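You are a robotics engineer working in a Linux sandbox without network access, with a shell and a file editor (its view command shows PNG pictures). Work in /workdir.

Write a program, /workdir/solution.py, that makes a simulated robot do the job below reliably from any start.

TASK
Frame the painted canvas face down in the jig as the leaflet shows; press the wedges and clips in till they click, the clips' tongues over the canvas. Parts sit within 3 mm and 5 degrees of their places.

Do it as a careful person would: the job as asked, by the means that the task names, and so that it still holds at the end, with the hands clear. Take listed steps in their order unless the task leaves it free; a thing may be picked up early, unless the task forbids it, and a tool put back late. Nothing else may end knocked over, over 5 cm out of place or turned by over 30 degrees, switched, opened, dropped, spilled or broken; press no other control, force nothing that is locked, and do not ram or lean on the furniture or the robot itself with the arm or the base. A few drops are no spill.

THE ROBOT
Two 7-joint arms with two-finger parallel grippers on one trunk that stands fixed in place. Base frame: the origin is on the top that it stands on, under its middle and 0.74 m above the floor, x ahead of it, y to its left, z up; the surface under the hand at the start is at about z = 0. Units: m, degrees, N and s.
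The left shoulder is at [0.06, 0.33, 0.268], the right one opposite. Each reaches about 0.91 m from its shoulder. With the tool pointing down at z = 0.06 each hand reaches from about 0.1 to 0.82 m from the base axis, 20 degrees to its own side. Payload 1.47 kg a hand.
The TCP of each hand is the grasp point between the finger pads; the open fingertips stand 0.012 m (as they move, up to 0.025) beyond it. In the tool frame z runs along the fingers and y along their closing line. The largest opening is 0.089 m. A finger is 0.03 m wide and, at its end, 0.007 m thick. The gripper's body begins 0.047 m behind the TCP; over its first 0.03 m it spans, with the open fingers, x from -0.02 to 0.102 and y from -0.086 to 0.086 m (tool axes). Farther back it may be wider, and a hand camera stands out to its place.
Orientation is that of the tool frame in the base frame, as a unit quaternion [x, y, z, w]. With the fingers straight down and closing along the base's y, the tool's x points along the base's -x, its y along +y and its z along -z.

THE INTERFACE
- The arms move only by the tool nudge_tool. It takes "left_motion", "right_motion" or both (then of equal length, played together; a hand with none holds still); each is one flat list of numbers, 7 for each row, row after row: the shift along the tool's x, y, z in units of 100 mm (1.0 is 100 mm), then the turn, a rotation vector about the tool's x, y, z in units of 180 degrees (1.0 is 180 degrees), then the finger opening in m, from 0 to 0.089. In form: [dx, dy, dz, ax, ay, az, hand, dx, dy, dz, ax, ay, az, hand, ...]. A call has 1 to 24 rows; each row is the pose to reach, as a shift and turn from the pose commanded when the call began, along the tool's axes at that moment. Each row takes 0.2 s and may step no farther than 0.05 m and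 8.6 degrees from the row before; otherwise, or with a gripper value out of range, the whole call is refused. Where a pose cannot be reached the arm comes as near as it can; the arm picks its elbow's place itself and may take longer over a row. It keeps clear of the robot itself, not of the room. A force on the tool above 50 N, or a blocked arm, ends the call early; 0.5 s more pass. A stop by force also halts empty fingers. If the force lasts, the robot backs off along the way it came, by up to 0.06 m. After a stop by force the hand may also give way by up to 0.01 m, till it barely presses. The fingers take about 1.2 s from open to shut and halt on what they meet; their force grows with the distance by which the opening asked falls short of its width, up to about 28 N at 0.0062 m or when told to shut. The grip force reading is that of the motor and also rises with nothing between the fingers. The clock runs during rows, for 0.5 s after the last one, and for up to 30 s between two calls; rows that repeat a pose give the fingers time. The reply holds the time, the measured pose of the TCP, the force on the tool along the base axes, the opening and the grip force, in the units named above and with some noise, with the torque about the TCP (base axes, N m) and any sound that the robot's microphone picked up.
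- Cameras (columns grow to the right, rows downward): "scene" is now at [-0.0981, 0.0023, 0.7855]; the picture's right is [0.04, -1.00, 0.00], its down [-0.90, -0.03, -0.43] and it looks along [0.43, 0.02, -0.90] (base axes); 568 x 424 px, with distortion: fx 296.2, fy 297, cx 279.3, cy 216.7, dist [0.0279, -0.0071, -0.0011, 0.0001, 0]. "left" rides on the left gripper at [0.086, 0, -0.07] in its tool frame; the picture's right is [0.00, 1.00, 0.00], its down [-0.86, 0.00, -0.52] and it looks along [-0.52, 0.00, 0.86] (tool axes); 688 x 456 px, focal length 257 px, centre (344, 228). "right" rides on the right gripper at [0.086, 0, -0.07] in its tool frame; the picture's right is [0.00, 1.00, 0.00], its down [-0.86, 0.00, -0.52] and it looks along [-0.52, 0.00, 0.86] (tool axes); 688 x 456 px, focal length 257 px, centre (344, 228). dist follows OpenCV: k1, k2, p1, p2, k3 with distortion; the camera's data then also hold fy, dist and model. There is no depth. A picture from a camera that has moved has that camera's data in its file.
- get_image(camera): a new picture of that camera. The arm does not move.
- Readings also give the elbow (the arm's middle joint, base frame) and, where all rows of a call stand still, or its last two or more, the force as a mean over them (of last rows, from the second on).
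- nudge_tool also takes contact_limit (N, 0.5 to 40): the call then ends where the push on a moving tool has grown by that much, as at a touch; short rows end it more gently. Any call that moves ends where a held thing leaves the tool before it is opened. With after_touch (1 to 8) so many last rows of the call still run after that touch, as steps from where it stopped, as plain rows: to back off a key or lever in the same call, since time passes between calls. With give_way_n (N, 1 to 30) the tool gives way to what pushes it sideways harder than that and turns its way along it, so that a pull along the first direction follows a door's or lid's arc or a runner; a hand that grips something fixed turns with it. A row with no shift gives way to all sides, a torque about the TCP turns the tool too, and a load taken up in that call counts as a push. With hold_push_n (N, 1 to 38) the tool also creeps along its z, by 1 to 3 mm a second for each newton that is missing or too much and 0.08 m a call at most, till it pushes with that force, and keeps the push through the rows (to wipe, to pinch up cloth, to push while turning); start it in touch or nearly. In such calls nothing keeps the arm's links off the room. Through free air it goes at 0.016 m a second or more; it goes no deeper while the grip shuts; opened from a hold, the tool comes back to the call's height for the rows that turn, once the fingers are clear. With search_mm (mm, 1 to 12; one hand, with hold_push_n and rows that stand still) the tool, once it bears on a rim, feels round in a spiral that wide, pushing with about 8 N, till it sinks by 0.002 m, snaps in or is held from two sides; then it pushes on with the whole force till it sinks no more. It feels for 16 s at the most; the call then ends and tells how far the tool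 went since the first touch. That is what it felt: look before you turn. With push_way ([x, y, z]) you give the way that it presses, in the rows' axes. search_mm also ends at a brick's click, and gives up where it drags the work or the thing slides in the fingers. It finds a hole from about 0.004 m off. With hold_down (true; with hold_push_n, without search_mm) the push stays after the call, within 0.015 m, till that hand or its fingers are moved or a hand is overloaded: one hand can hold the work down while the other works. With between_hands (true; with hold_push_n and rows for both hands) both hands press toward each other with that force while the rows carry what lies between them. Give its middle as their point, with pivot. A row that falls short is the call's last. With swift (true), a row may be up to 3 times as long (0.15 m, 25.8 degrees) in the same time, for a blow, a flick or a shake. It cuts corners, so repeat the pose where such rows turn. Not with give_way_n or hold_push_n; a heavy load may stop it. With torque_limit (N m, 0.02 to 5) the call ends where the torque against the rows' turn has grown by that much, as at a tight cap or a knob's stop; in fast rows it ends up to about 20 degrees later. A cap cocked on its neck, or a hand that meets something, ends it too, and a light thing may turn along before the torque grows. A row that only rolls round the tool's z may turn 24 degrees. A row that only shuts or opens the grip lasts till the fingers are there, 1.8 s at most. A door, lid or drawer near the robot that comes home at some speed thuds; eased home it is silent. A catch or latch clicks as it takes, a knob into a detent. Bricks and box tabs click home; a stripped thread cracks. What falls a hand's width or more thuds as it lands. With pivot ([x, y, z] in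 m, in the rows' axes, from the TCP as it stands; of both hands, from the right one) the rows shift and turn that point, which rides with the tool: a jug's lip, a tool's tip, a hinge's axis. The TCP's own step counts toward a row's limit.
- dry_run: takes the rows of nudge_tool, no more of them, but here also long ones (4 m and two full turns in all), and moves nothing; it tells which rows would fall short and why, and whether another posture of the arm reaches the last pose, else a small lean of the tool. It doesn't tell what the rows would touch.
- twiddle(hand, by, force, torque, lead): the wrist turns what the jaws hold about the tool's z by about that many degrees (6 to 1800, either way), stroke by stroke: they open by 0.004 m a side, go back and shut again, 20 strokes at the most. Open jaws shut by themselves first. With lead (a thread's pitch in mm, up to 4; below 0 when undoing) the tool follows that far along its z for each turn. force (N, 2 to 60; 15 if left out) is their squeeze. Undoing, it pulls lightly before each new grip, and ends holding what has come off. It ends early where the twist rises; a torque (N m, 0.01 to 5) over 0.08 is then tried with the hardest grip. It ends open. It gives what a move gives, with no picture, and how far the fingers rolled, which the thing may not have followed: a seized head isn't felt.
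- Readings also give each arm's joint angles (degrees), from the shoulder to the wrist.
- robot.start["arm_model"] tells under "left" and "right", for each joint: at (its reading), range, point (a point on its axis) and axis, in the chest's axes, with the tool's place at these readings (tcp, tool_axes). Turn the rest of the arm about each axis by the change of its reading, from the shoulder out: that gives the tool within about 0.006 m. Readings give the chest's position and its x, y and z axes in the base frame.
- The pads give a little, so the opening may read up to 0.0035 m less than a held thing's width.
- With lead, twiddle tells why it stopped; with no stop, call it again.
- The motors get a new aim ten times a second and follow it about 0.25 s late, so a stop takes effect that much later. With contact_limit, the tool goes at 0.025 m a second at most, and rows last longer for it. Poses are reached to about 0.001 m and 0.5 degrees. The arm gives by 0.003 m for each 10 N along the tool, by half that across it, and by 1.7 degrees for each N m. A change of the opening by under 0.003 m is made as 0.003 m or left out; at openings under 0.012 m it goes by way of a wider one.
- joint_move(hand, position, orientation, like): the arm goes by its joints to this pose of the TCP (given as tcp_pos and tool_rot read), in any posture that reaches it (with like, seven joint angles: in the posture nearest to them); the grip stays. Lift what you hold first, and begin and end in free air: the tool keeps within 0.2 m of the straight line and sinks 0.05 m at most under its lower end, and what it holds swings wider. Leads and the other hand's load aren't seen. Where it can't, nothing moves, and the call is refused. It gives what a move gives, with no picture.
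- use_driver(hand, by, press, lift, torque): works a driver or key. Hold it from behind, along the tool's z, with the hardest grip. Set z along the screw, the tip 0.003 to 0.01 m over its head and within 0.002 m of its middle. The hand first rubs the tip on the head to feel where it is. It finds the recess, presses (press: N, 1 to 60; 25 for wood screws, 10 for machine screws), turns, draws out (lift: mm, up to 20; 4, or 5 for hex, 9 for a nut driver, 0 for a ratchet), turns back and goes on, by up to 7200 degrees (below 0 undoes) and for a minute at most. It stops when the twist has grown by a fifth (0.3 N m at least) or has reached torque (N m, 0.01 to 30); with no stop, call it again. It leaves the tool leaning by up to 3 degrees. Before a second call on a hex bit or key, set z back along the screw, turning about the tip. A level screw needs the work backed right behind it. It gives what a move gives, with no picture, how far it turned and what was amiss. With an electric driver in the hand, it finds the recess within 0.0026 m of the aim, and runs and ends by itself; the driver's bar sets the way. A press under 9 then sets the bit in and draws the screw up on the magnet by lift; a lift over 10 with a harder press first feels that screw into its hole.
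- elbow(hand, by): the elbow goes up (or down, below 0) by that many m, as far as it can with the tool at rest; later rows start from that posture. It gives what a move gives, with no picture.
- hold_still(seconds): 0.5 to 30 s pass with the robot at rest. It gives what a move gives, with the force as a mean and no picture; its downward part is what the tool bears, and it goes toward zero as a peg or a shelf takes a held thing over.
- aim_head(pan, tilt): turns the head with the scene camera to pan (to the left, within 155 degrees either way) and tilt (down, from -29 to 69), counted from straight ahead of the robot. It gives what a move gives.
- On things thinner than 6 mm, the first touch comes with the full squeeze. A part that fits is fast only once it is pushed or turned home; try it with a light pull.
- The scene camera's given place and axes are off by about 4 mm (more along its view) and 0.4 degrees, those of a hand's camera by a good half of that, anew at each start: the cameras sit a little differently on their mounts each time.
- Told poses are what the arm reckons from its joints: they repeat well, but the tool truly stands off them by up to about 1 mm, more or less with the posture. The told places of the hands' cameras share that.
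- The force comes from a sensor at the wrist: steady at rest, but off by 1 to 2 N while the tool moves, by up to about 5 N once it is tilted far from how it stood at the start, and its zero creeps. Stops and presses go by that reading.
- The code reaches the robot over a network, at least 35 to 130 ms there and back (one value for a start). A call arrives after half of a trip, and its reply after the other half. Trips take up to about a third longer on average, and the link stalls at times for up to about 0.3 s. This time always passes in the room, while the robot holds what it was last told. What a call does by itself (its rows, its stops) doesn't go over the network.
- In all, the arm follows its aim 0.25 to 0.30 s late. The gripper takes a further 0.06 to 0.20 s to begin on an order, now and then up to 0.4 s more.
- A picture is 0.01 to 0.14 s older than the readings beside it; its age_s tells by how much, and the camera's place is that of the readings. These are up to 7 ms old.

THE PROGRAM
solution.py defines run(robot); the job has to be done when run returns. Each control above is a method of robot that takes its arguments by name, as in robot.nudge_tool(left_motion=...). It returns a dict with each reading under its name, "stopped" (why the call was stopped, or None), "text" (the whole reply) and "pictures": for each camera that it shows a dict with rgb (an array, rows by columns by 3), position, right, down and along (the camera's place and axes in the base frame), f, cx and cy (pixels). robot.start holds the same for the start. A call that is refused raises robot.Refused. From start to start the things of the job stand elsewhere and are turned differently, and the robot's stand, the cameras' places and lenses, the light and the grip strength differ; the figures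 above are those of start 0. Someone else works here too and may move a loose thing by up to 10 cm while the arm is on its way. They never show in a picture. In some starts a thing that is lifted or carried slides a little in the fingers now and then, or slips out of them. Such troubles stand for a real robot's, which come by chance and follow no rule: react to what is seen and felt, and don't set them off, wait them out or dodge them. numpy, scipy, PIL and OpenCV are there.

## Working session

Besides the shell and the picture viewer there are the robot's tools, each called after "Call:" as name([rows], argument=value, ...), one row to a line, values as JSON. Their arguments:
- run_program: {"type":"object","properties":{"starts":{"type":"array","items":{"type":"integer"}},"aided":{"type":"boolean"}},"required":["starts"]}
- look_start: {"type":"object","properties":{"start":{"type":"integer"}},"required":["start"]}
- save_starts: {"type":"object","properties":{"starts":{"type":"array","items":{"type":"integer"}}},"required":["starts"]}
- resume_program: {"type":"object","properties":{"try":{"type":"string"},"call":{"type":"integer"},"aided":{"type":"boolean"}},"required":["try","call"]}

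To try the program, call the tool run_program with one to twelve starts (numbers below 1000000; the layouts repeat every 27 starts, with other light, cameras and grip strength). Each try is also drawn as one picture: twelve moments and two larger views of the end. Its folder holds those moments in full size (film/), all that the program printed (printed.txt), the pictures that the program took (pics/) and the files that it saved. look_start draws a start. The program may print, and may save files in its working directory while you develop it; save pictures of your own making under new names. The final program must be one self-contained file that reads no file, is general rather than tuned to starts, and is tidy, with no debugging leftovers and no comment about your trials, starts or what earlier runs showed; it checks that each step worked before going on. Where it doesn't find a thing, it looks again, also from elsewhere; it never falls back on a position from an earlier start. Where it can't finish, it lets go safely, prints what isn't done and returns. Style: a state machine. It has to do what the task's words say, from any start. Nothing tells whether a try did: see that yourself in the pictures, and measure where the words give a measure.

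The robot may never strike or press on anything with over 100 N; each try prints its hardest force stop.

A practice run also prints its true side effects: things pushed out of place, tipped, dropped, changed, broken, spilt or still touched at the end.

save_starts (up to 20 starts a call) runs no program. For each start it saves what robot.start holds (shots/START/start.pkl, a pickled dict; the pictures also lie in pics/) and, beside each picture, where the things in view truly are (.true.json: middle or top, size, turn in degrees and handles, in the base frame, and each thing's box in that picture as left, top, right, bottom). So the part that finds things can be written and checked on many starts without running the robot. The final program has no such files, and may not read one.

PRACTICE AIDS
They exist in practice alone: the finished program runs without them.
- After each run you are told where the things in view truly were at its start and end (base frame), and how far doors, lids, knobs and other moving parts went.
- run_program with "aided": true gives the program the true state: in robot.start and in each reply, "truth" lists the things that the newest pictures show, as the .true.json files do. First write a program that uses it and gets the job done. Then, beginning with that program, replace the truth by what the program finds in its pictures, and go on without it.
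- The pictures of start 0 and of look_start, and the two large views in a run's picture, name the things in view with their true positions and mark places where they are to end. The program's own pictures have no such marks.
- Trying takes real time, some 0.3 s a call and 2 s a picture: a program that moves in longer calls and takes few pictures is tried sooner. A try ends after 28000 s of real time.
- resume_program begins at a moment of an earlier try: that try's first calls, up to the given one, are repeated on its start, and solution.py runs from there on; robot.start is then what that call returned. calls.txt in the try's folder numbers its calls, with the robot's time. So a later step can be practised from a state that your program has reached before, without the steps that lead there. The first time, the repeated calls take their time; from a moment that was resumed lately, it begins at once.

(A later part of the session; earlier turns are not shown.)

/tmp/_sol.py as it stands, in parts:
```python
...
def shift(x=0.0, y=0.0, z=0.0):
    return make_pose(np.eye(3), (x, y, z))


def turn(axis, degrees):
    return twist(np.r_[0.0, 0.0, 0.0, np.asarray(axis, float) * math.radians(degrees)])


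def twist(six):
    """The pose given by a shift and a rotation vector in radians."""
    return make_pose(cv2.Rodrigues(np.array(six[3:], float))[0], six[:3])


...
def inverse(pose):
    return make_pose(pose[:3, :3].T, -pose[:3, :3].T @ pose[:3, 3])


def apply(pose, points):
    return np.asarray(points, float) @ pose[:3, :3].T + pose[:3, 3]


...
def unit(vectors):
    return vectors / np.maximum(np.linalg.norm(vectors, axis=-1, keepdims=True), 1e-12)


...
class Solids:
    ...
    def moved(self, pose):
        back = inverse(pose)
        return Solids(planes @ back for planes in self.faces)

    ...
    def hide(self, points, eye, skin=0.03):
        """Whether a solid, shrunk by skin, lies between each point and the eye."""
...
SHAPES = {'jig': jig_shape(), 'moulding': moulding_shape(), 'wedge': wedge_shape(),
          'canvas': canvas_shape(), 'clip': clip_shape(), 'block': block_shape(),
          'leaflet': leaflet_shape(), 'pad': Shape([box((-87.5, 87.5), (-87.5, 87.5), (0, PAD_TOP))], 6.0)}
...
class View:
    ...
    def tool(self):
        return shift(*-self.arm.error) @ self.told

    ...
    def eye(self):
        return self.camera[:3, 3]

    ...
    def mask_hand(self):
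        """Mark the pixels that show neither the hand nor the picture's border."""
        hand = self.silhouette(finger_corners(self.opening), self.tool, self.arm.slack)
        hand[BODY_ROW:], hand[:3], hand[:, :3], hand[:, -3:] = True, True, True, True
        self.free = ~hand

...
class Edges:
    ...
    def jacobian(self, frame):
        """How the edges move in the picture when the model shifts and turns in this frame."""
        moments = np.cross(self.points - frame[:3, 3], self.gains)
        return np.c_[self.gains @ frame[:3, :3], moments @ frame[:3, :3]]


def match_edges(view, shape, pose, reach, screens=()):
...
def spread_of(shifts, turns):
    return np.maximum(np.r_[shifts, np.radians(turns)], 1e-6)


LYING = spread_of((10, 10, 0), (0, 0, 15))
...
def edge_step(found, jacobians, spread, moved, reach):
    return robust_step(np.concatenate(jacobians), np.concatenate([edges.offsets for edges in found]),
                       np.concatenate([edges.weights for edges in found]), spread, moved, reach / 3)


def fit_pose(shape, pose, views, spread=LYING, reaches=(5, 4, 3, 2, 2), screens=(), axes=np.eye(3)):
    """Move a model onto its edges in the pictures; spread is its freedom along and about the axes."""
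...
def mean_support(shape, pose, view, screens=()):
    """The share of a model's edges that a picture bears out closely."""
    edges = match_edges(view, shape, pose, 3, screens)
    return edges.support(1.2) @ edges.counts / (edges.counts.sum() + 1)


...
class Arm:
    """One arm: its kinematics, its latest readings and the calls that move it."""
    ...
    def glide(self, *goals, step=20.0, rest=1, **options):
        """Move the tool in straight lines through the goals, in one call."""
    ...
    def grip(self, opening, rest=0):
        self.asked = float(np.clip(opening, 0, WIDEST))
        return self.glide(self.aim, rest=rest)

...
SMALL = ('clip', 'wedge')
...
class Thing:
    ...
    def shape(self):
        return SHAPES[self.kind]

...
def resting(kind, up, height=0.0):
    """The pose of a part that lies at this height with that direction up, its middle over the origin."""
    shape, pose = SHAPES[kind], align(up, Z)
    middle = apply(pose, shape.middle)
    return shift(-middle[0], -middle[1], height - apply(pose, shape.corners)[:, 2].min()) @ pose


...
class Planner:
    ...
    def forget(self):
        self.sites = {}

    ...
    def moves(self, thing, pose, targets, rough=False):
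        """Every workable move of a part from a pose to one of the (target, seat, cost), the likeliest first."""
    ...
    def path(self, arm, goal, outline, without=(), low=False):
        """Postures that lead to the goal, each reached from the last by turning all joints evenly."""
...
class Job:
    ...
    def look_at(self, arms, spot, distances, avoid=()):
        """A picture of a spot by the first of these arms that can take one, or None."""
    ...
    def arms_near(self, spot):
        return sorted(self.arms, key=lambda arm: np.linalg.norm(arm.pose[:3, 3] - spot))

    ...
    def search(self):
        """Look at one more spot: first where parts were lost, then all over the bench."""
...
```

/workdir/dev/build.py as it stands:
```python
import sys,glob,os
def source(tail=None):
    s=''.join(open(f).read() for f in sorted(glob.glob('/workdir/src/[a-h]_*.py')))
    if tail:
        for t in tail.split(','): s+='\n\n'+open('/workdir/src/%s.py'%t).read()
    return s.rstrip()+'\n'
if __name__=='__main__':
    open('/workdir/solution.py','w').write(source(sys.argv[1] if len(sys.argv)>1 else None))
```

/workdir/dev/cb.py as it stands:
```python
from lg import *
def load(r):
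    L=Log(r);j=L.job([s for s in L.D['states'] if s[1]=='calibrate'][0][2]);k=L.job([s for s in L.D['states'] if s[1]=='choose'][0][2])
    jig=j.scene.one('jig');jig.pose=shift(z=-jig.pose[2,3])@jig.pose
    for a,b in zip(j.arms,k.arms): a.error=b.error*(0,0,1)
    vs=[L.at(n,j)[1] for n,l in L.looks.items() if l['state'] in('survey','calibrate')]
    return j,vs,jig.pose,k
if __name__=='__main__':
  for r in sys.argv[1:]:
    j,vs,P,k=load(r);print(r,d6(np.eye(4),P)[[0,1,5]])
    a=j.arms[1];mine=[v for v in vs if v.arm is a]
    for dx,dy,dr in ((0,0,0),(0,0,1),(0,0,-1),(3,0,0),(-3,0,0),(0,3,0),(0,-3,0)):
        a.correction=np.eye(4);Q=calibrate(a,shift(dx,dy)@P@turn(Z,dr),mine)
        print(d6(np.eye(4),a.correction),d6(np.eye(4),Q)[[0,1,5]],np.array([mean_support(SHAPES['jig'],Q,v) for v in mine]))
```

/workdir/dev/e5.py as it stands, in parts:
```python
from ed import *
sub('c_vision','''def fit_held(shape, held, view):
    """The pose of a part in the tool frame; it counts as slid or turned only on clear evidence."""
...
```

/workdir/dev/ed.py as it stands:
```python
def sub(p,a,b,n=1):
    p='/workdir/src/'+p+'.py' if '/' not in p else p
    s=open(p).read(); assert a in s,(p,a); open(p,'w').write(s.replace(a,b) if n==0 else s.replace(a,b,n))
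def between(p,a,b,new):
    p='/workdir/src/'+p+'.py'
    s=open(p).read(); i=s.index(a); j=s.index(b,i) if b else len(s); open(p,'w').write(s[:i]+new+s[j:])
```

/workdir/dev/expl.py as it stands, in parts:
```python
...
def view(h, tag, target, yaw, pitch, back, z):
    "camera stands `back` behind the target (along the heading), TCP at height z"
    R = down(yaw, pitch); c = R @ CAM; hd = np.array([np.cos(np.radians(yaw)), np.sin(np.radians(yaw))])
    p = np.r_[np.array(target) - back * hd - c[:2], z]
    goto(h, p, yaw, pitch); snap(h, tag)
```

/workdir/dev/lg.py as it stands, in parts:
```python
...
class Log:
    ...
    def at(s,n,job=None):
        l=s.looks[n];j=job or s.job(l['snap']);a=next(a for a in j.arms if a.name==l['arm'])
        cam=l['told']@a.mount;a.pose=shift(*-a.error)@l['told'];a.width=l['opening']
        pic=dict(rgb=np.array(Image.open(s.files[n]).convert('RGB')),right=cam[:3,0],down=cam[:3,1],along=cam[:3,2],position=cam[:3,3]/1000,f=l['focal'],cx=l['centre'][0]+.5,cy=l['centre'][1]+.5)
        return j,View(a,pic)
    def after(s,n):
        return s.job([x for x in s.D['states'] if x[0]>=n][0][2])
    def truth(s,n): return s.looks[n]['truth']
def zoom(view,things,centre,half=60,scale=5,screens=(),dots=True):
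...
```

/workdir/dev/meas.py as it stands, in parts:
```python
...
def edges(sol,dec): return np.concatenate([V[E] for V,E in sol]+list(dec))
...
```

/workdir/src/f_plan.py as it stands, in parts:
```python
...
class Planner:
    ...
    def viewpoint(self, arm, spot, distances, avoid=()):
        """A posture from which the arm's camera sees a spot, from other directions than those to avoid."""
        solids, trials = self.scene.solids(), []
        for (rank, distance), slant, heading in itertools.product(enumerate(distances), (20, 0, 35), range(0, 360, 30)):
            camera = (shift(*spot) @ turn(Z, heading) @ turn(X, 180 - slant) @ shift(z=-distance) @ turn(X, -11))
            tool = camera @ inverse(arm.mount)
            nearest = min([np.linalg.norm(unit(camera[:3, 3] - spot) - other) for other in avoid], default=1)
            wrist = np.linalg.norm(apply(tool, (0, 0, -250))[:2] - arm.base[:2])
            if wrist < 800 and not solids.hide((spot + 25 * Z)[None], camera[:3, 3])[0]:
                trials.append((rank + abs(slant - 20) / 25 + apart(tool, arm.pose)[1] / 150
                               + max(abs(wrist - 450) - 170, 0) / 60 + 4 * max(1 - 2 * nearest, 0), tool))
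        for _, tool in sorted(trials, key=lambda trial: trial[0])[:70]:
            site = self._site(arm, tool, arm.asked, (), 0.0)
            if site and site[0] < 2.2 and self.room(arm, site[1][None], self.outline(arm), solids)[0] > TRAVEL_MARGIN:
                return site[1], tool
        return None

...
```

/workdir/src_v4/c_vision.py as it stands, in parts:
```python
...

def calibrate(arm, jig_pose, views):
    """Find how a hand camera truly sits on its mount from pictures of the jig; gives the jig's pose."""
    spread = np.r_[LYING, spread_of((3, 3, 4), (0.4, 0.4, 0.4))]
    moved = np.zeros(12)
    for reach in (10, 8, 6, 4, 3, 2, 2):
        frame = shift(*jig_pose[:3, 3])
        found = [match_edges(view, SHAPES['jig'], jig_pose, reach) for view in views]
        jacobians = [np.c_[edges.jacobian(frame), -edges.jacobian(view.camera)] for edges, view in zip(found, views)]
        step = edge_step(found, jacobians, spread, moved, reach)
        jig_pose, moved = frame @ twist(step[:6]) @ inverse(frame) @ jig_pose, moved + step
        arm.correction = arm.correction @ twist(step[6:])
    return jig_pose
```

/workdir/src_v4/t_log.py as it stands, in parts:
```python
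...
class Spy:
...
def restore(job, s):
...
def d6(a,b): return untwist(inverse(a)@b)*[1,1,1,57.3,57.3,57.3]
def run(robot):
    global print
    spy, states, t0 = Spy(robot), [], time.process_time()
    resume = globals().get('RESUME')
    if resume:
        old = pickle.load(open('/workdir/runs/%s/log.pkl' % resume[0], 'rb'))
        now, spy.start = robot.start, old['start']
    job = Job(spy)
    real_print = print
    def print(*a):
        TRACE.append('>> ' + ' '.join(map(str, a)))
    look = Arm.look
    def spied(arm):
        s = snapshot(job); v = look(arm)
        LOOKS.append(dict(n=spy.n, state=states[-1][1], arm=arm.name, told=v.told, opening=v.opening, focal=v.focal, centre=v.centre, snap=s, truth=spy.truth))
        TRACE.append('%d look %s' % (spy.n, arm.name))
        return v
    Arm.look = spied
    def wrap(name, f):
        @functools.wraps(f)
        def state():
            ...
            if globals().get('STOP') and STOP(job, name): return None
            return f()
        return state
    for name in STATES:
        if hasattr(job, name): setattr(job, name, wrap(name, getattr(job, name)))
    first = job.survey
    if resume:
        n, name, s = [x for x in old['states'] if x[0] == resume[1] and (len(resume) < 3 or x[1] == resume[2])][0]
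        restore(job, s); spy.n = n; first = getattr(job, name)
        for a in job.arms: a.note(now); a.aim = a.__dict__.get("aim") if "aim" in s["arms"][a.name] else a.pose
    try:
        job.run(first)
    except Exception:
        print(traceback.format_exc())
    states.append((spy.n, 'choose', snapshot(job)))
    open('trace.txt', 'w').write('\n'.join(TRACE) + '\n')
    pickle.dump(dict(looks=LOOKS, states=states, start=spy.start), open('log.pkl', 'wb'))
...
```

```bash
cd /workdir/dev; python3 - <<'E'
from ed import *
between('c_vision','def calibrate(arm',None,'''def fit_mount(arm, jig_pose, views, moved):
    """Fit the jig and the camera's place on its mount together, from a first guess of how both are off."""
    spread = np.r_[LYING, spread_of((3, 3, 4), (0.4, 0.4, 0.4))]
    jig_pose, arm.correction = jig_pose @ twist(moved[:6]), twist(moved[6:])
    for reach in (10, 8, 6, 4, 3, 2, 2):
        found = [match_edges(view, SHAPES['jig'], jig_pose, reach) for view in views]
        jacobians = [np.c_[edges.jacobian(jig_pose), -edges.jacobian(view.camera)] for edges, view in zip(found, views)]
        step = edge_step(found, jacobians, spread, moved, reach)
        jig_pose, arm.correction, moved = jig_pose @ twist(step[:6]), arm.correction @ twist(step[6:]), moved + step
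    return sum(mean_support(SHAPES['jig'], jig_pose, view) for view in views), moved, jig_pose


def calibrate(arm, jig_pose, views):
    """Find how a hand camera truly sits on its mount from pictures of the jig; gives the jig's pose."""
    best = fit_mount(arm, jig_pose, views, np.zeros(12))
    # The jig has parallel edges close together, so that a fit may catch on the wrong ones.
    for (index, size), sign in itertools.product(((5, 0.02), (6, 4), (7, 4), (8, 4)), (-1, 1)):
        rival = fit_mount(arm, jig_pose, views, best[1] + sign * size * np.eye(12)[index])
        best = max(best, rival, key=lambda fit: fit[0])
    arm.correction = twist(best[1][6:])
    return best[2]


''')
E
cat > t48.py <<'E'
from cb import *
import multiprocessing as mp
def one(r):
    j,vs,P,k=load(r);out=r[:12]
    for a,b in zip(j.arms[::-1],k.arms[::-1]):
        mine=[v for v in vs if v.arm is a];t=time.time();s0=fit_mount(a,P,mine,np.zeros(12))[0];P=calibrate(a,P,mine)
        s=[mean_support(SHAPES['jig'],P,v) for v in mine]
        out+=' | d%s s%.1f>%.1f min%.2f yaw%.2f'%(d6(b.correction,a.correction).round(1)[[0,1,2,5]],s0,sum(s),min(s[-4:]),(d6(np.eye(4),P)[5]+45)%90-45)
    return out+' t%.0f'%(time.time()-t)
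if __name__=='__main__':
    for o in mp.Pool(2).imap(one,[os.path.basename(f) for p in sys.argv[1:] for f in sorted(glob.glob('../runs/'+p))]): print(o)
E
python3 t48.py '031*' '027*' '024*' '025*'
```

```text
031_start0 | d[0. 0. 0. 0.] s4.1>4.1 min0.60 yaw-0.05 | d[ 0.  0. -0. -0.] s4.8>4.8 min0.78 yaw0.01 t1
031_start15 | d[0. 0. 0. 0.] s3.8>3.8 min0.79 yaw0.02 | d[0. 0. 0. 0.] s5.3>5.3 min0.72 yaw0.06 t1
031_start19 | d[ 0. -0.  0. -0.] s4.5>4.5 min0.72 yaw-0.00 | d[0. 0. 0. 0.] s3.9>3.9 min0.60 yaw0.13 t1
031_start2 | d[ 0. -0.  0.  0.] s4.6>4.6 min0.77 yaw0.08 | d[ 0. -0.  0. -0.] s4.2>4.2 min0.67 yaw0.03 t2
031_start23 | d[ 1.6  0.1  1.7 -1.2] s3.1>4.6 min0.80 yaw0.11 | d[0. 0. 0. 0.] s5.3>5.3 min0.74 yaw0.07 t2
031_start4 | d[ 0. -0.  0. -0.] s4.0>4.0 min0.63 yaw0.22 | d[0. 0. 0. 0.] s4.5>4.5 min0.72 yaw-0.06 t2
027_start1 | d[ 0. -0. -0.  0.] s4.4>4.4 min0.72 yaw-0.24 | d[ 0. -0.  0. -0.] s4.5>4.5 min0.68 yaw-0.08 t1
027_start15 | d[-0. -0.  0.  0.] s3.9>3.9 min0.76 yaw0.15 | d[0. 0. 0. 0.] s5.4>5.4 min0.74 yaw0.03 t2
027_start19 | d[ 0. -0.  0.  0.] s4.5>4.5 min0.71 yaw0.04 | d[ 0.  0.  0. -0.] s4.2>4.2 min0.68 yaw0.09 t1
027_start23 | d[-0.  0.  0. -0.] s4.7>4.7 min0.79 yaw0.11 | d[-0. -0.  0. -0.] s5.2>5.2 min0.75 yaw0.00 t2
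027_start4 | d[ 0. -0. -0. -0.] s4.0>4.0 min0.63 yaw0.25 | d[ 0.  0. -0.  0.] s4.9>4.9 min0.72 yaw-0.06 t2
027_start9 | d[0. 0. 0. 0.] s4.4>4.4 min0.78 yaw0.10 | d[ 0.  0. -0.  0.] s4.2>4.2 min0.67 yaw0.04 t1
024_start1 | d[-0. -0.  0. -0.] s4.5>4.5 min0.75 yaw-0.24 | d[ 0. -0. -0. -0.] s4.4>4.4 min0.69 yaw-0.14 t1
024_start11 | d[ 0.  0. -0.  0.] s4.7>4.7 min0.79 yaw-0.02 | d[-0. -0.  0. -0.] s4.4>4.4 min0.63 yaw-0.26 t1
024_start13 | d[-0.  0.  0. -0.] s4.6>4.6 min0.73 yaw-0.02 | d[-0. -0.  0.  0.] s4.4>4.4 min0.72 yaw-0.07 t1multiprocessing.pool.RemoteTraceback: 
"""
Traceback (most recent call last):
  File "/workdir/dev/t48.py", line 4, in one
    j,vs,P,k=load(r);out=r[:12]
             ~~~~^^^
  File "/workdir/dev/cb.py", line 3, in load
    L=Log(r);j=L.job([s for s in L.D['states'] if s[1]=='calibrate'][0][2]);k=L.job([s for s in L.D['states'] if s[1]=='choose'][0][2])
                     ~~~~~~~~~~~~~~~~~~~~~~~~~~~~~~~~~~~~~~~~~~~~~~~^^^
IndexError: list index out of range
"""

The above exception was the direct cause of the following exception:

Traceback (most recent call last):
  File "/workdir/dev/t48.py", line 11, in <module>
    for o in mp.Pool(2).imap(one,[os.path.basename(f) for p in sys.argv[1:] for f in sorted(glob.glob('../runs/'+p))]): print(o)
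             ~~~~~~~~~~~~~~~^^^^^^^^^^^^^^^^^^^^^^^^^^^^^^^^^^^^^^^^^^^^^^^^^^^^^^^^^^^^^^^^^^^^^^^^^^^^^^^^^^^^^^^^^^
IndexError: list index out of range
```

```bash
cd /workdir/dev; cat > t49.py <<'E'
from lg import *
import multiprocessing as mp,re
FREE=spread_of((4,2,1.5),(0.1,5,0.3))
def one(r):
    L=Log(r);out={'left':'','right':''};T=open(L.dir+'/trace.txt').read()
    for n,l in L.looks.items():
        m=l['snap']['move']
        if l['state']!='sight' or not m['seat'] or m['seat'][0] not in('moulding',) or l['snap']['rest']['tries']: continue
        k=L.after(n);j,v=L.at(n,k);v.mask_hand();th=k.move.thing
        p=fit_pose(th.shape,v.tool@k.held,[v],spread_of((4,2,0.1),(0.1,0.1,0.3)),(4,3,2,2),axes=v.tool[:3,:3])
        d=(apply(inverse(v.tool)@p,th.shape.middle)-apply(k.held,th.shape.middle))[1]
        g=re.search(r"gap moulding \('moulding', %d\) 0 (\S+)"%m['seat'][1],T)[1]
        out[l['arm']]+=' %+.2f(in%+d gap%s)'%(d,round(k.held[1,1]),g)
    return r+' L'+out['left']+' R'+out['right']
if __name__=='__main__':
    for o in mp.Pool(2).imap(one,[os.path.basename(f) for p in sys.argv[1:] for f in sorted(glob.glob('../runs/'+p))]): print(o)
E
python3 t49.py '031*' '027*'
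```

```text
031_start0 L -0.02(in-1 gap-0.0) -0.03(in-1 gap-0.4) R -0.29(in+1 gap-0.3) -0.26(in-1 gap-0.2)
031_start15 L +0.07(in-1 gap0.1) R +0.10(in-1 gap-0.9) +0.14(in-1 gap-0.5) +0.06(in+1 gap-0.3)
031_start19 L +0.11(in+1 gap4.2) R -0.08(in+1 gap-0.2) -0.13(in+1 gap-0.4) -0.05(in+1 gap3.8)
031_start2 L -0.31(in-1 gap-0.1) R +0.12(in-1 gap-0.7) +0.19(in-1 gap-0.7) +0.34(in+1 gap-0.4)
031_start23 L -1.19(in-1 gap2.4) -0.69(in+1 gap5.6) R -0.02(in-1 gap5.8) -0.02(in-1 gap3.3)
031_start4 L -0.17(in-1 gap-0.2) -0.06(in-1 gap-0.2) R -0.04(in+1 gap-0.5) +0.07(in-1 gap-0.3)
027_start1 L -0.25(in+1 gap-0.1) -0.26(in+1 gap0.5) -0.20(in-1 gap-0.1) R +0.23(in-1 gap4.4)
027_start15 L -0.16(in-1 gap0.7) R +0.06(in-1 gap-0.6) +0.14(in-1 gap-0.3) +0.02(in-1 gap-0.5)
027_start19 L -0.03(in+1 gap-0.5) R -0.13(in+1 gap-0.5) -0.18(in+1 gap-0.9) -0.11(in+1 gap-0.3)
027_start23 L +0.05(in-1 gap-0.6) +0.04(in+1 gap-0.7) R +0.09(in-1 gap-0.1) +0.08(in-1 gap-0.3)
027_start4 L +0.04(in-1 gap-0.0) R -0.31(in-1 gap-1.2) -0.23(in+1 gap-0.5) -0.19(in-1 gap-0.0)
027_start9 L -0.08(in+1 gap-0.2) -0.07(in+1 gap-0.4) R -0.12(in-1 gap0.2) -0.12(in+1 gap2.7)
```

```bash
cd /workdir/dev; python3 - <<'E'
from ed import *
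sub('f_plan','solids.hide((spot + 25 * Z)[None]','solids.hide((spot + 45 * Z)[None]')
sub('t_log',"""    resume = globals().get('RESUME')
""","""    resume = None
    for each in globals().get('RESUMES', []):
        s = [x for x in pickle.load(open('/workdir/runs/%s/log.pkl' % each[0], 'rb'))['states'] if x[0] == each[1]][0][2]
        if all(np.abs(np.degrees(s['arms'][h]['joints']) - robot.start[h + '_joint angles']).max() < 0.35 for h in ('left', 'right')): resume = each
""")
sub('t_log',"""    look = Arm.look
""","""    if globals().get('PATCH'): PATCH(job)
    look = Arm.look
""")
sub('t_log',"""        restore(job, s); spy.n = n;""","""        print('resumed', resume); restore(job, s); spy.n = n;""")
E
cat > ../src/t_data.py <<'E'
RESUMES=[('031_start4',122,'choose'),('031_start15',131,'choose'),('031_start19',164,'choose'),('031_start23',201,'choose'),('031_start4',272,'choose'),('031_start15',245,'choose'),('031_start23',396,'choose'),('031_start19',298,'choose')]
def PATCH(job):
    rng=np.random.default_rng(int(time.time()))
    def looks(spot,count):
        directions=[]
        for _ in range(count):
            view=job.look_at(job.arms_near(spot),spot,(230,300,180),directions)
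            if view: directions.append(unit(view.eye-spot))
    def choose():
        job.move=job.site=None;job.planner.forget();mid=job.scene.one('jig').middle*(1,1,0)
        for t in [t for t in job.scene.things if t.kind in SMALL and t.loose and t.failures<2]:
            xy=mid+rng.uniform(-100,100,3)*(1,1,0)
            targets=[(shift(*xy[:2],36)@turn(Z,h)@resting(t.kind,t.pose[2,:3]),None,0) for h in range(0,360,45)]
            job.move=next(job.planner.moves(t,t.pose,targets),None)
            if job.move: return job.approach
        looks(mid,4)
        return job.leave
    def sight():
        m=job.move;arm=m.arm;d=unit(rng.normal(size=3)*(1,1,0));spot=m.thing.middle*(1,1,0)
        job.held=None;job.scene.things.remove(m.thing);arm.asked=m.grip.width+20
        if d[0]>0.5 and spot[0]>300: d=-d
        arm.glide(shift(*50*d)@arm.aim,step=rng.uniform(10,30),rest=3)
        arm.look();looks(spot,2)
        return job.choose
    job.choose,job.sight=choose,sight
    def observe(view,wanted=None,sought=None,f=job.scene.observe):
        k=list(job.scene.things);f(view,wanted);job.scene.things=[t for t in job.scene.things if t in k or np.abs(t.middle-job.scene.one('jig').middle)[:2].max()>160]
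    job.scene.observe=observe
E
python3 build.py t_log,t_data; for r in 4 15 19 23; do grep -E "^== choose @(122|131|164|201|272|245|396|298) " ../runs/031_start$r/trace.txt | tr '\n' ' '; echo; done
```

```text
== choose @122 cpu21 == choose @245 cpu50 == choose @272 cpu52 
== choose @131 cpu65 == choose @201 cpu78 == choose @245 cpu86 
== choose @122 cpu20 == choose @164 cpu28 == choose @298 cpu54 
== choose @201 cpu32 == choose @396 cpu62 
```

Call:
resume_program(try="031_start4", call=122, aided=true)

```text
start 4: the program ran to its end; ended at 390 s after 106 calls; force stops 0; side effects: none; picture: runs/032_start4/film.png
truly, at the start (base frame, m): frame molding middle [0.355, 0.099, 0.009], turned -180.0 degrees; frame molding middle [0.208, 0.182, 0.009], turned -178.0 degrees; frame molding middle [0.269, -0.292, 0.009], turned -5.0 degrees; frame molding middle [0.342, -0.358, 0.009], turned -1.0 degrees; painted canvas middle [0.424, -0.512, 0.013], turned -92.0 degrees; corner wedge middle [0.126, 0.263, 0.008], turned 2.0 degrees; canvas clip middle [0.163, 0.073, 0.008], turned 65.0 degrees; corner wedge middle [0.469, -0.032, 0.008], turned 143.0 degrees; canvas clip middle [0.356, 0.175, 0.008], turned -59.0 degrees; corner wedge middle [0.085, 0.035, 0.008], turned -30.0 degrees; canvas clip middle [0.514, 0.181, 0.008], turned -27.0 degrees; corner wedge middle [0.412, 0.45, 0.008], turned 107.0 degrees; canvas clip middle [0.419, 0.196, 0.008], turned 65.0 degrees; clip block middle [0.35, 0.32, 0.007], turned -90.0 degrees; framing leaflet middle [0.607, -0.069, 0.133], turned -92.0 degrees
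truly, at the end (base frame, m): frame molding middle [0.306, -0.011, 0.021], turned -180.0 degrees; frame molding middle [0.394, -0.1, 0.021], turned 90.0 degrees; frame molding middle [0.216, -0.1, 0.021], turned -90.0 degrees; frame molding middle [0.306, -0.189, 0.021], turned 0.0 degrees; painted canvas middle [0.424, -0.512, 0.013], turned -92.0 degrees; corner wedge middle [0.126, 0.263, 0.008], turned 2.0 degrees; canvas clip middle [0.273, -0.104, 0.022], turned -150.0 degrees; corner wedge middle [0.216, -0.131, 0.037], turned -45.0 degrees; canvas clip middle [0.254, -0.069, 0.02], turned -4.0 degrees; corner wedge middle [0.313, -0.137, 0.018], turned -32.0 degrees; canvas clip middle [0.514, 0.181, 0.008], turned -27.0 degrees; corner wedge middle [0.309, -0.188, 0.037], turned -45.0 degrees; canvas clip middle [0.249, -0.136, 0.03], turned 27.0 degrees; felt pad middle [0.424, -0.512, 0.002], turned -92.0 degrees; blue watercolor pan middle [0.335, 0.908, 0.008], turned -84.0 degrees; clip block middle [0.35, 0.32, 0.007], turned -90.0 degrees

calls 228 looks 28 cpu 12 troubles 0
```

Call:
resume_program(try="031_start15", call=131, aided=true)

```text
start 15: the program crashed; ended at 251 s after 0 calls; force stops 0; side effects: none; picture: runs/033_start15/film.png
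truly, at the start (base frame, m): frame molding middle [0.268, -0.01, 0.009], turned 178.0 degrees; frame molding middle [0.322, 0.074, 0.009], turned -175.0 degrees; frame molding middle [0.357, -0.371, 0.009], turned 7.0 degrees; frame molding middle [0.273, -0.472, 0.009], turned -16.0 degrees; painted canvas middle [0.289, -0.653, 0.013], turned -82.0 degrees; corner wedge middle [0.081, 0.101, 0.008], turned 107.0 degrees; corner wedge middle [0.4, 0.314, 0.008], turned -156.0 degrees; canvas clip middle [0.284, -0.049, 0.008], turned 7.0 degrees; corner wedge middle [0.204, 0.191, 0.008], turned -7.0 degrees; canvas clip middle [0.09, 0.163, 0.008], turned -97.0 degrees; corner wedge middle [0.444, -0.005, 0.008], turned 76.0 degrees; canvas clip middle [0.162, 0.059, 0.008], turned 53.0 degrees; framing leaflet middle [0.6, -0.195, 0.133], turned -93.0 degrees; clip block middle [0.35, 0.22, 0.007], turned -90.0 degrees; felt pad middle [0.289, -0.653, 0.002], turned -82.0 degrees
truly, at the end (base frame, m): frame molding middle [0.305, -0.111, 0.021], turned 180.0 degrees; frame molding middle [0.306, -0.289, 0.021], turned 0.0 degrees; frame molding middle [0.394, -0.199, 0.021], turned 90.0 degrees; frame molding middle [0.216, -0.199, 0.021], turned -90.0 degrees; painted canvas middle [0.289, -0.653, 0.013], turned -82.0 degrees; corner wedge middle [0.081, 0.101, 0.008], turned 107.0 degrees; canvas clip middle [0.097, 0.003, 0.008], turned -98.0 degrees; corner wedge middle [0.4, 0.314, 0.008], turned -156.0 degrees; canvas clip middle [0.284, -0.049, 0.008], turned 7.0 degrees; corner wedge middle [0.204, 0.191, 0.008], turned -7.0 degrees; canvas clip middle [0.09, 0.163, 0.008], turned -97.0 degrees; corner wedge middle [0.444, -0.005, 0.008],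 turned 76.0 degrees; canvas clip middle [0.162, 0.059, 0.008], turned 53.0 degrees; framing leaflet middle [0.6, -0.195, 0.133], turned -93.0 degrees; clip block middle [0.35, 0.22, 0.007], turned -90.0 degrees
Traceback (most recent call last):
  File "solution.py", line 2164, in run
    job = Job(spy)
  File "solution.py", line 1656, in __init__
    self.arms = [Arm(robot, name) for name in ('right', 'left')]
                 ~~~^^^^^^^^^^^^^
  File "solution.py", line 677, in __init__
    self.mount = inverse(self.pose) @ camera_pose(start['pictures'][name])
                                                  ~~~~~~~~~~~~~~~~~^^^^^^
KeyError: 'left'
```

Call:
resume_program(try="031_start19", call=164, aided=true)

```text
start 19: the program ran to its end; ended at 491 s after 116 calls; force stops 0; side effects: none; picture: runs/034_start19/film.png
truly, at the start (base frame, m): frame molding middle [0.226, 0.137, 0.009], turned -178.0 degrees; frame molding middle [0.265, 0.208, 0.009], turned 180.0 degrees; frame molding middle [0.088, -0.211, 0.009], turned -17.0 degrees; frame molding middle [0.359, -0.226, 0.009], turned 1.0 degrees; painted canvas middle [0.361, -0.448, 0.013], turned -85.0 degrees; corner wedge middle [0.078, 0.067, 0.008], turned 10.0 degrees; canvas clip middle [0.025, 0.17, 0.008], turned -30.0 degrees; corner wedge middle [0.317, 0.293, 0.008], turned 79.0 degrees; canvas clip middle [0.412, 0.369, 0.008], turned -38.0 degrees; corner wedge middle [0.429, 0.276, 0.008], turned -96.0 degrees; canvas clip middle [0.25, 0.302, 0.008], turned 0.0 degrees; corner wedge middle [0.471, 0.334, 0.008], turned 145.0 degrees; framing leaflet middle [0.501, 0.023, 0.133], turned -91.0 degrees; clip block middle [0.3, 0.37, 0.007], turned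 -90.0 degrees
truly, at the end (base frame, m): frame molding middle [0.255, 0.038, 0.021], turned 180.0 degrees; frame molding middle [0.344, -0.051, 0.021], turned 90.0 degrees; frame molding middle [0.167, -0.05, 0.021], turned -90.0 degrees; frame molding middle [0.255, -0.139, 0.021], turned 0.0 degrees; painted canvas middle [0.361, -0.448, 0.013], turned -85.0 degrees; corner wedge middle [0.208, -0.028, 0.02], turned -155.0 degrees; canvas clip middle [0.025, 0.17, 0.008], turned -30.0 degrees; corner wedge middle [0.247, -0.079, 0.02], turned 134.0 degrees; canvas clip middle [0.412, 0.369, 0.008], turned -38.0 degrees; corner wedge middle [0.248, -0.058, 0.02], turned 136.0 degrees; canvas clip middle [0.312, -0.049, 0.017], turned 9.0 degrees; corner wedge middle [0.342, -0.091, 0.037], turned -45.0 degrees; canvas clip middle [0.189, 0.058, 0.029], turned -45.0 degrees; felt pad middle [0.361, -0.448, 0.002], turned -85.0 degrees; clip block middle [0.3, 0.37, 0.007], turned -90.0 degrees
Trouble: no clear path for the left arm
Trouble: no clear path for the right arm
calls 280 looks 30 cpu 45 troubles 2
```

Call:
resume_program(try="031_start23", call=201, aided=true)

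```text
start 23: the program ran to its end; ended at 601 s after 137 calls; force stops 0; side effects: none; picture: runs/035_start23/film.png
truly, at the start (base frame, m): frame molding middle [0.318, 0.075, 0.009], turned -172.0 degrees; frame molding middle [0.323, 0.175, 0.009], turned -162.0 degrees; frame molding middle [0.315, -0.279, 0.009], turned -2.0 degrees; frame molding middle [0.336, -0.357, 0.009], turned 9.0 degrees; painted canvas middle [0.434, -0.528, 0.013], turned -125.0 degrees; corner wedge middle [0.163, 0.351, 0.008], turned -144.0 degrees; canvas clip middle [0.507, 0.369, 0.008], turned 162.0 degrees; corner wedge middle [0.51, 0.191, 0.008], turned -71.0 degrees; canvas clip middle [0.616, 0.238, 0.008], turned -115.0 degrees; corner wedge middle [0.463, 0.16, 0.008], turned -58.0 degrees; canvas clip middle [0.459, 0.07, 0.008], turned 133.0 degrees; corner wedge middle [0.252, 0.26, 0.008], turned -23.0 degrees; canvas clip middle [0.096, 0.13, 0.008], turned 33.0 degrees; framing leaflet middle [0.596, -0.094, 0.133], turned -92.0 degrees; clip block middle [0.35, 0.32, 0.007], turned -90.0 degrees
truly, at the end (base frame, m): frame molding middle [0.306, -0.011, 0.021], turned 180.0 degrees; frame molding middle [0.394, -0.1, 0.021], turned 90.0 degrees; frame molding middle [0.304, -0.188, 0.021], turned 0.0 degrees; frame molding middle [0.216, -0.098, 0.021], turned -90.0 degrees; painted canvas middle [0.434, -0.528, 0.013], turned -125.0 degrees; corner wedge middle [0.163, 0.351, 0.008], turned -144.0 degrees; canvas clip middle [0.365, -0.073, 0.024], turned -118.0 degrees; corner wedge middle [0.485, -0.126, 0.008], turned 57.0 degrees; canvas clip middle [0.292, -0.048, 0.02], turned -132.0 degrees; corner wedge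 middle [0.28, -0.07, 0.02], turned 135.0 degrees; canvas clip middle [0.283, -0.099, 0.022], turned 133.0 degrees; corner wedge middle [0.283, -0.156, 0.02], turned 1.0 degrees; canvas clip middle [0.257, -0.055, 0.022], turned 137.0 degrees; felt pad middle [0.434, -0.528, 0.002], turned -125.0 degrees; clip block middle [0.35, 0.32, 0.007], turned -90.0 degrees

calls 338 looks 36 cpu 18 troubles 0
```

Call:
resume_program(try="031_start4", call=272, aided=true)

```text
start 4: the program ran to its end; ended at 590 s after 60 calls; force stops 0; side effects: none; picture: runs/036_start4/film.png
truly, at the start (base frame, m): frame molding middle [0.355, 0.099, 0.009], turned -180.0 degrees; frame molding middle [0.208, 0.182, 0.009], turned -178.0 degrees; frame molding middle [0.269, -0.292, 0.009], turned -5.0 degrees; frame molding middle [0.342, -0.358, 0.009], turned -1.0 degrees; painted canvas middle [0.424, -0.512, 0.013], turned -92.0 degrees; corner wedge middle [0.126, 0.263, 0.008], turned 2.0 degrees; canvas clip middle [0.163, 0.073, 0.008], turned 65.0 degrees; corner wedge middle [0.469, -0.032, 0.008], turned 143.0 degrees; canvas clip middle [0.356, 0.175, 0.008], turned -59.0 degrees; corner wedge middle [0.085, 0.035, 0.008], turned -30.0 degrees; canvas clip middle [0.514, 0.181, 0.008], turned -27.0 degrees; corner wedge middle [0.412, 0.45, 0.008], turned 107.0 degrees; canvas clip middle [0.419, 0.196, 0.008], turned 65.0 degrees; clip block middle [0.35, 0.32, 0.007], turned -90.0 degrees; framing leaflet middle [0.607, -0.069, 0.133], turned -92.0 degrees
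truly, at the end (base frame, m): frame molding middle [0.305, -0.012, 0.021], turned -180.0 degrees; frame molding middle [0.394, -0.101, 0.021], turned 90.0 degrees; frame molding middle [0.217, -0.101, 0.021], turned -90.0 degrees; frame molding middle [0.305, -0.189, 0.021], turned 0.0 degrees; painted canvas middle [0.305, -0.101, 0.028], turned -90.0 degrees; corner wedge middle [0.216, -0.19, 0.027], turned 90.0 degrees; canvas clip middle [0.392, -0.159, 0.041], turned 0.0 degrees; corner wedge middle [0.394, -0.189, 0.027], turned -180.0 degrees; canvas clip middle [0.081, -0.061, 0.006], turned -159.0 degrees; corner wedge middle [0.216, -0.012, 0.027], turned 1.0 degrees; canvas clip middle [0.514, 0.181, 0.008], turned -27.0 degrees; corner wedge middle [0.394, -0.012, 0.027], turned 90.0 degrees; canvas clip middle [0.339, -0.069, 0.036], turned -100.0 degrees; felt pad middle [0.425, -0.512, 0.002], turned -92.0 degrees; blue watercolor pan middle [0.335, 0.908, 0.008], turned -84.0 degrees; clip block middle [0.35, 0.32, 0.007], turned -90.0 degrees

calls 332 looks 17 cpu 7 troubles 0
```

Call:
resume_program(try="031_start19", call=298, aided=true)

```text
start 19: the program ran to its end; ended at 684 s after 51 calls; force stops 0; side effects: none; picture: runs/037_start19/film.png
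truly, at the start (base frame, m): frame molding middle [0.226, 0.137, 0.009], turned -178.0 degrees; frame molding middle [0.265, 0.208, 0.009], turned 180.0 degrees; frame molding middle [0.088, -0.211, 0.009], turned -17.0 degrees; frame molding middle [0.359, -0.226, 0.009], turned 1.0 degrees; painted canvas middle [0.361, -0.448, 0.013], turned -85.0 degrees; corner wedge middle [0.078, 0.067, 0.008], turned 10.0 degrees; canvas clip middle [0.025, 0.17, 0.008], turned -30.0 degrees; corner wedge middle [0.317, 0.293, 0.008], turned 79.0 degrees; canvas clip middle [0.412, 0.369, 0.008], turned -38.0 degrees; corner wedge middle [0.429, 0.276, 0.008], turned -96.0 degrees; canvas clip middle [0.25, 0.302, 0.008], turned 0.0 degrees; corner wedge middle [0.471, 0.334, 0.008], turned 145.0 degrees; framing leaflet middle [0.501, 0.023, 0.133], turned -91.0 degrees; clip block middle [0.3, 0.37, 0.007], turned -90.0 degrees
truly, at the end (base frame, m): frame molding middle [0.256, 0.038, 0.021], turned -180.0 degrees; frame molding middle [0.344, -0.05, 0.021], turned 90.0 degrees; frame molding middle [0.167, -0.051, 0.021], turned -90.0 degrees; frame molding middle [0.255, -0.139, 0.021], turned 0.0 degrees; painted canvas middle [0.255, -0.051, 0.028], turned 0.0 degrees; corner wedge middle [0.344, 0.039, 0.027], turned -90.0 degrees; canvas clip middle [0.053, 0.173, 0.008], turned 59.0 degrees; corner wedge middle [0.344, -0.139, 0.027], turned 0.0 degrees; canvas clip middle [0.412, 0.369, 0.008], turned -38.0 degrees; corner wedge middle [0.166, -0.14, 0.027], turned -90.0 degrees; canvas clip middle [0.287, -0.076, 0.039], turned 178.0 degrees; corner wedge middle [0.167, 0.038, 0.027], turned 0.0 degrees; canvas clip middle [0.172, -0.047, 0.043], turned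 122.0 degrees; felt pad middle [0.361, -0.447, 0.002], turned -85.0 degrees; clip block middle [0.3, 0.37, 0.007], turned -90.0 degrees
Trouble: no clear path for the left arm
calls 349 looks 11 cpu 488 troubles 1
```

Call:
resume_program(try="031_start23", call=396, aided=true)

```text
start 23: the program ran to its end; ended at 843 s after 75 calls; force stops 0; side effects: none; picture: runs/038_start23/film.png
truly, at the start (base frame, m): frame molding middle [0.318, 0.075, 0.009], turned -172.0 degrees; frame molding middle [0.323, 0.175, 0.009], turned -162.0 degrees; frame molding middle [0.315, -0.279, 0.009], turned -2.0 degrees; frame molding middle [0.336, -0.357, 0.009], turned 9.0 degrees; painted canvas middle [0.434, -0.528, 0.013], turned -125.0 degrees; corner wedge middle [0.163, 0.351, 0.008], turned -144.0 degrees; canvas clip middle [0.507, 0.369, 0.008], turned 162.0 degrees; corner wedge middle [0.51, 0.191, 0.008], turned -71.0 degrees; canvas clip middle [0.616, 0.238, 0.008], turned -115.0 degrees; corner wedge middle [0.463, 0.16, 0.008], turned -58.0 degrees; canvas clip middle [0.459, 0.07, 0.008], turned 133.0 degrees; corner wedge middle [0.252, 0.26, 0.008], turned -23.0 degrees; canvas clip middle [0.096, 0.13, 0.008], turned 33.0 degrees; framing leaflet middle [0.596, -0.094, 0.133], turned -92.0 degrees; clip block middle [0.35, 0.32, 0.007], turned -90.0 degrees
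truly, at the end (base frame, m): frame molding middle [0.305, -0.011, 0.021], turned -180.0 degrees; frame molding middle [0.394, -0.1, 0.021], turned 90.0 degrees; frame molding middle [0.306, -0.188, 0.021], turned 0.0 degrees; frame molding middle [0.217, -0.1, 0.021], turned -90.0 degrees; painted canvas middle [0.306, -0.1, 0.028], turned 0.0 degrees; canvas clip middle [0.329, -0.072, 0.029], turned -88.0 degrees; corner wedge middle [0.395, -0.189, 0.027], turned 180.0 degrees; canvas clip middle [0.252, -0.053, 0.044], turned -155.0 degrees; corner wedge middle [0.394, -0.011, 0.027], turned -90.0 degrees; canvas clip middle [0.286, -0.122, 0.033], turned 75.0 degrees; corner wedge middle [0.216, -0.011, 0.027], turned 0.0 degrees; canvas clip middle [0.311, -0.085, 0.031], turned -61.0 degrees; felt pad middle [0.434, -0.528, 0.002], turned -125.0 degrees; clip block middle [0.35, 0.32, 0.007], turned -90.0 degrees

calls 471 looks 21 cpu 12 troubles 1
```

```bash
cd /workdir/dev; cat > t50.py <<'E'
from lg import *
ims=[]
for r in ('032','034','035','036','037','038'):
    L=Log(r);n=list(L.looks)[-2];j,v=L.at(n);c=j.scene.one('jig').middle+15*Z
    h=int(150*v.focal/np.linalg.norm(v.eye-c));ims.append(cv2.resize(zoom(v,[],c,half=h,scale=2,dots=False),(520,520)))
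cv2.imwrite('../pics/a.png',np.vstack([np.hstack(ims[:3]),np.hstack(ims[3:])]))
print([t for t in L.truth(n) if 'clip' in t['name']][0])
E
python3 t50.py; grep "^==" ../runs/037_start19/trace.txt | cut -c1-100 | awk '{printf "%s %s %s; ",$2,$3,$4}'
```

```text
{'name': 'canvas clip', 'centre': [0.329, -0.072, 0.029], 'size': [0.016, 0.036, 0.02], 'yaw': -88.0, 'tilt': 41, 'foot_top_z': [0.012, 0.046]}
choose @298 cpu0; approach @298 cpu0; grasp @303 cpu1; carry @306 cpu1; sight @308 cpu1; choose @314 cpu2; approach @314 cpu2; grasp @320 cpu3; carry @323 cpu3; sight @325 cpu4; choose @331 cpu4; approach @331 cpu4; grasp @338 cpu13; carry @341 cpu13; recover @342 cpu74; carry @342 cpu74; sight @344 cpu74; choose @348 cpu151; leave @348 cpu474; 
```

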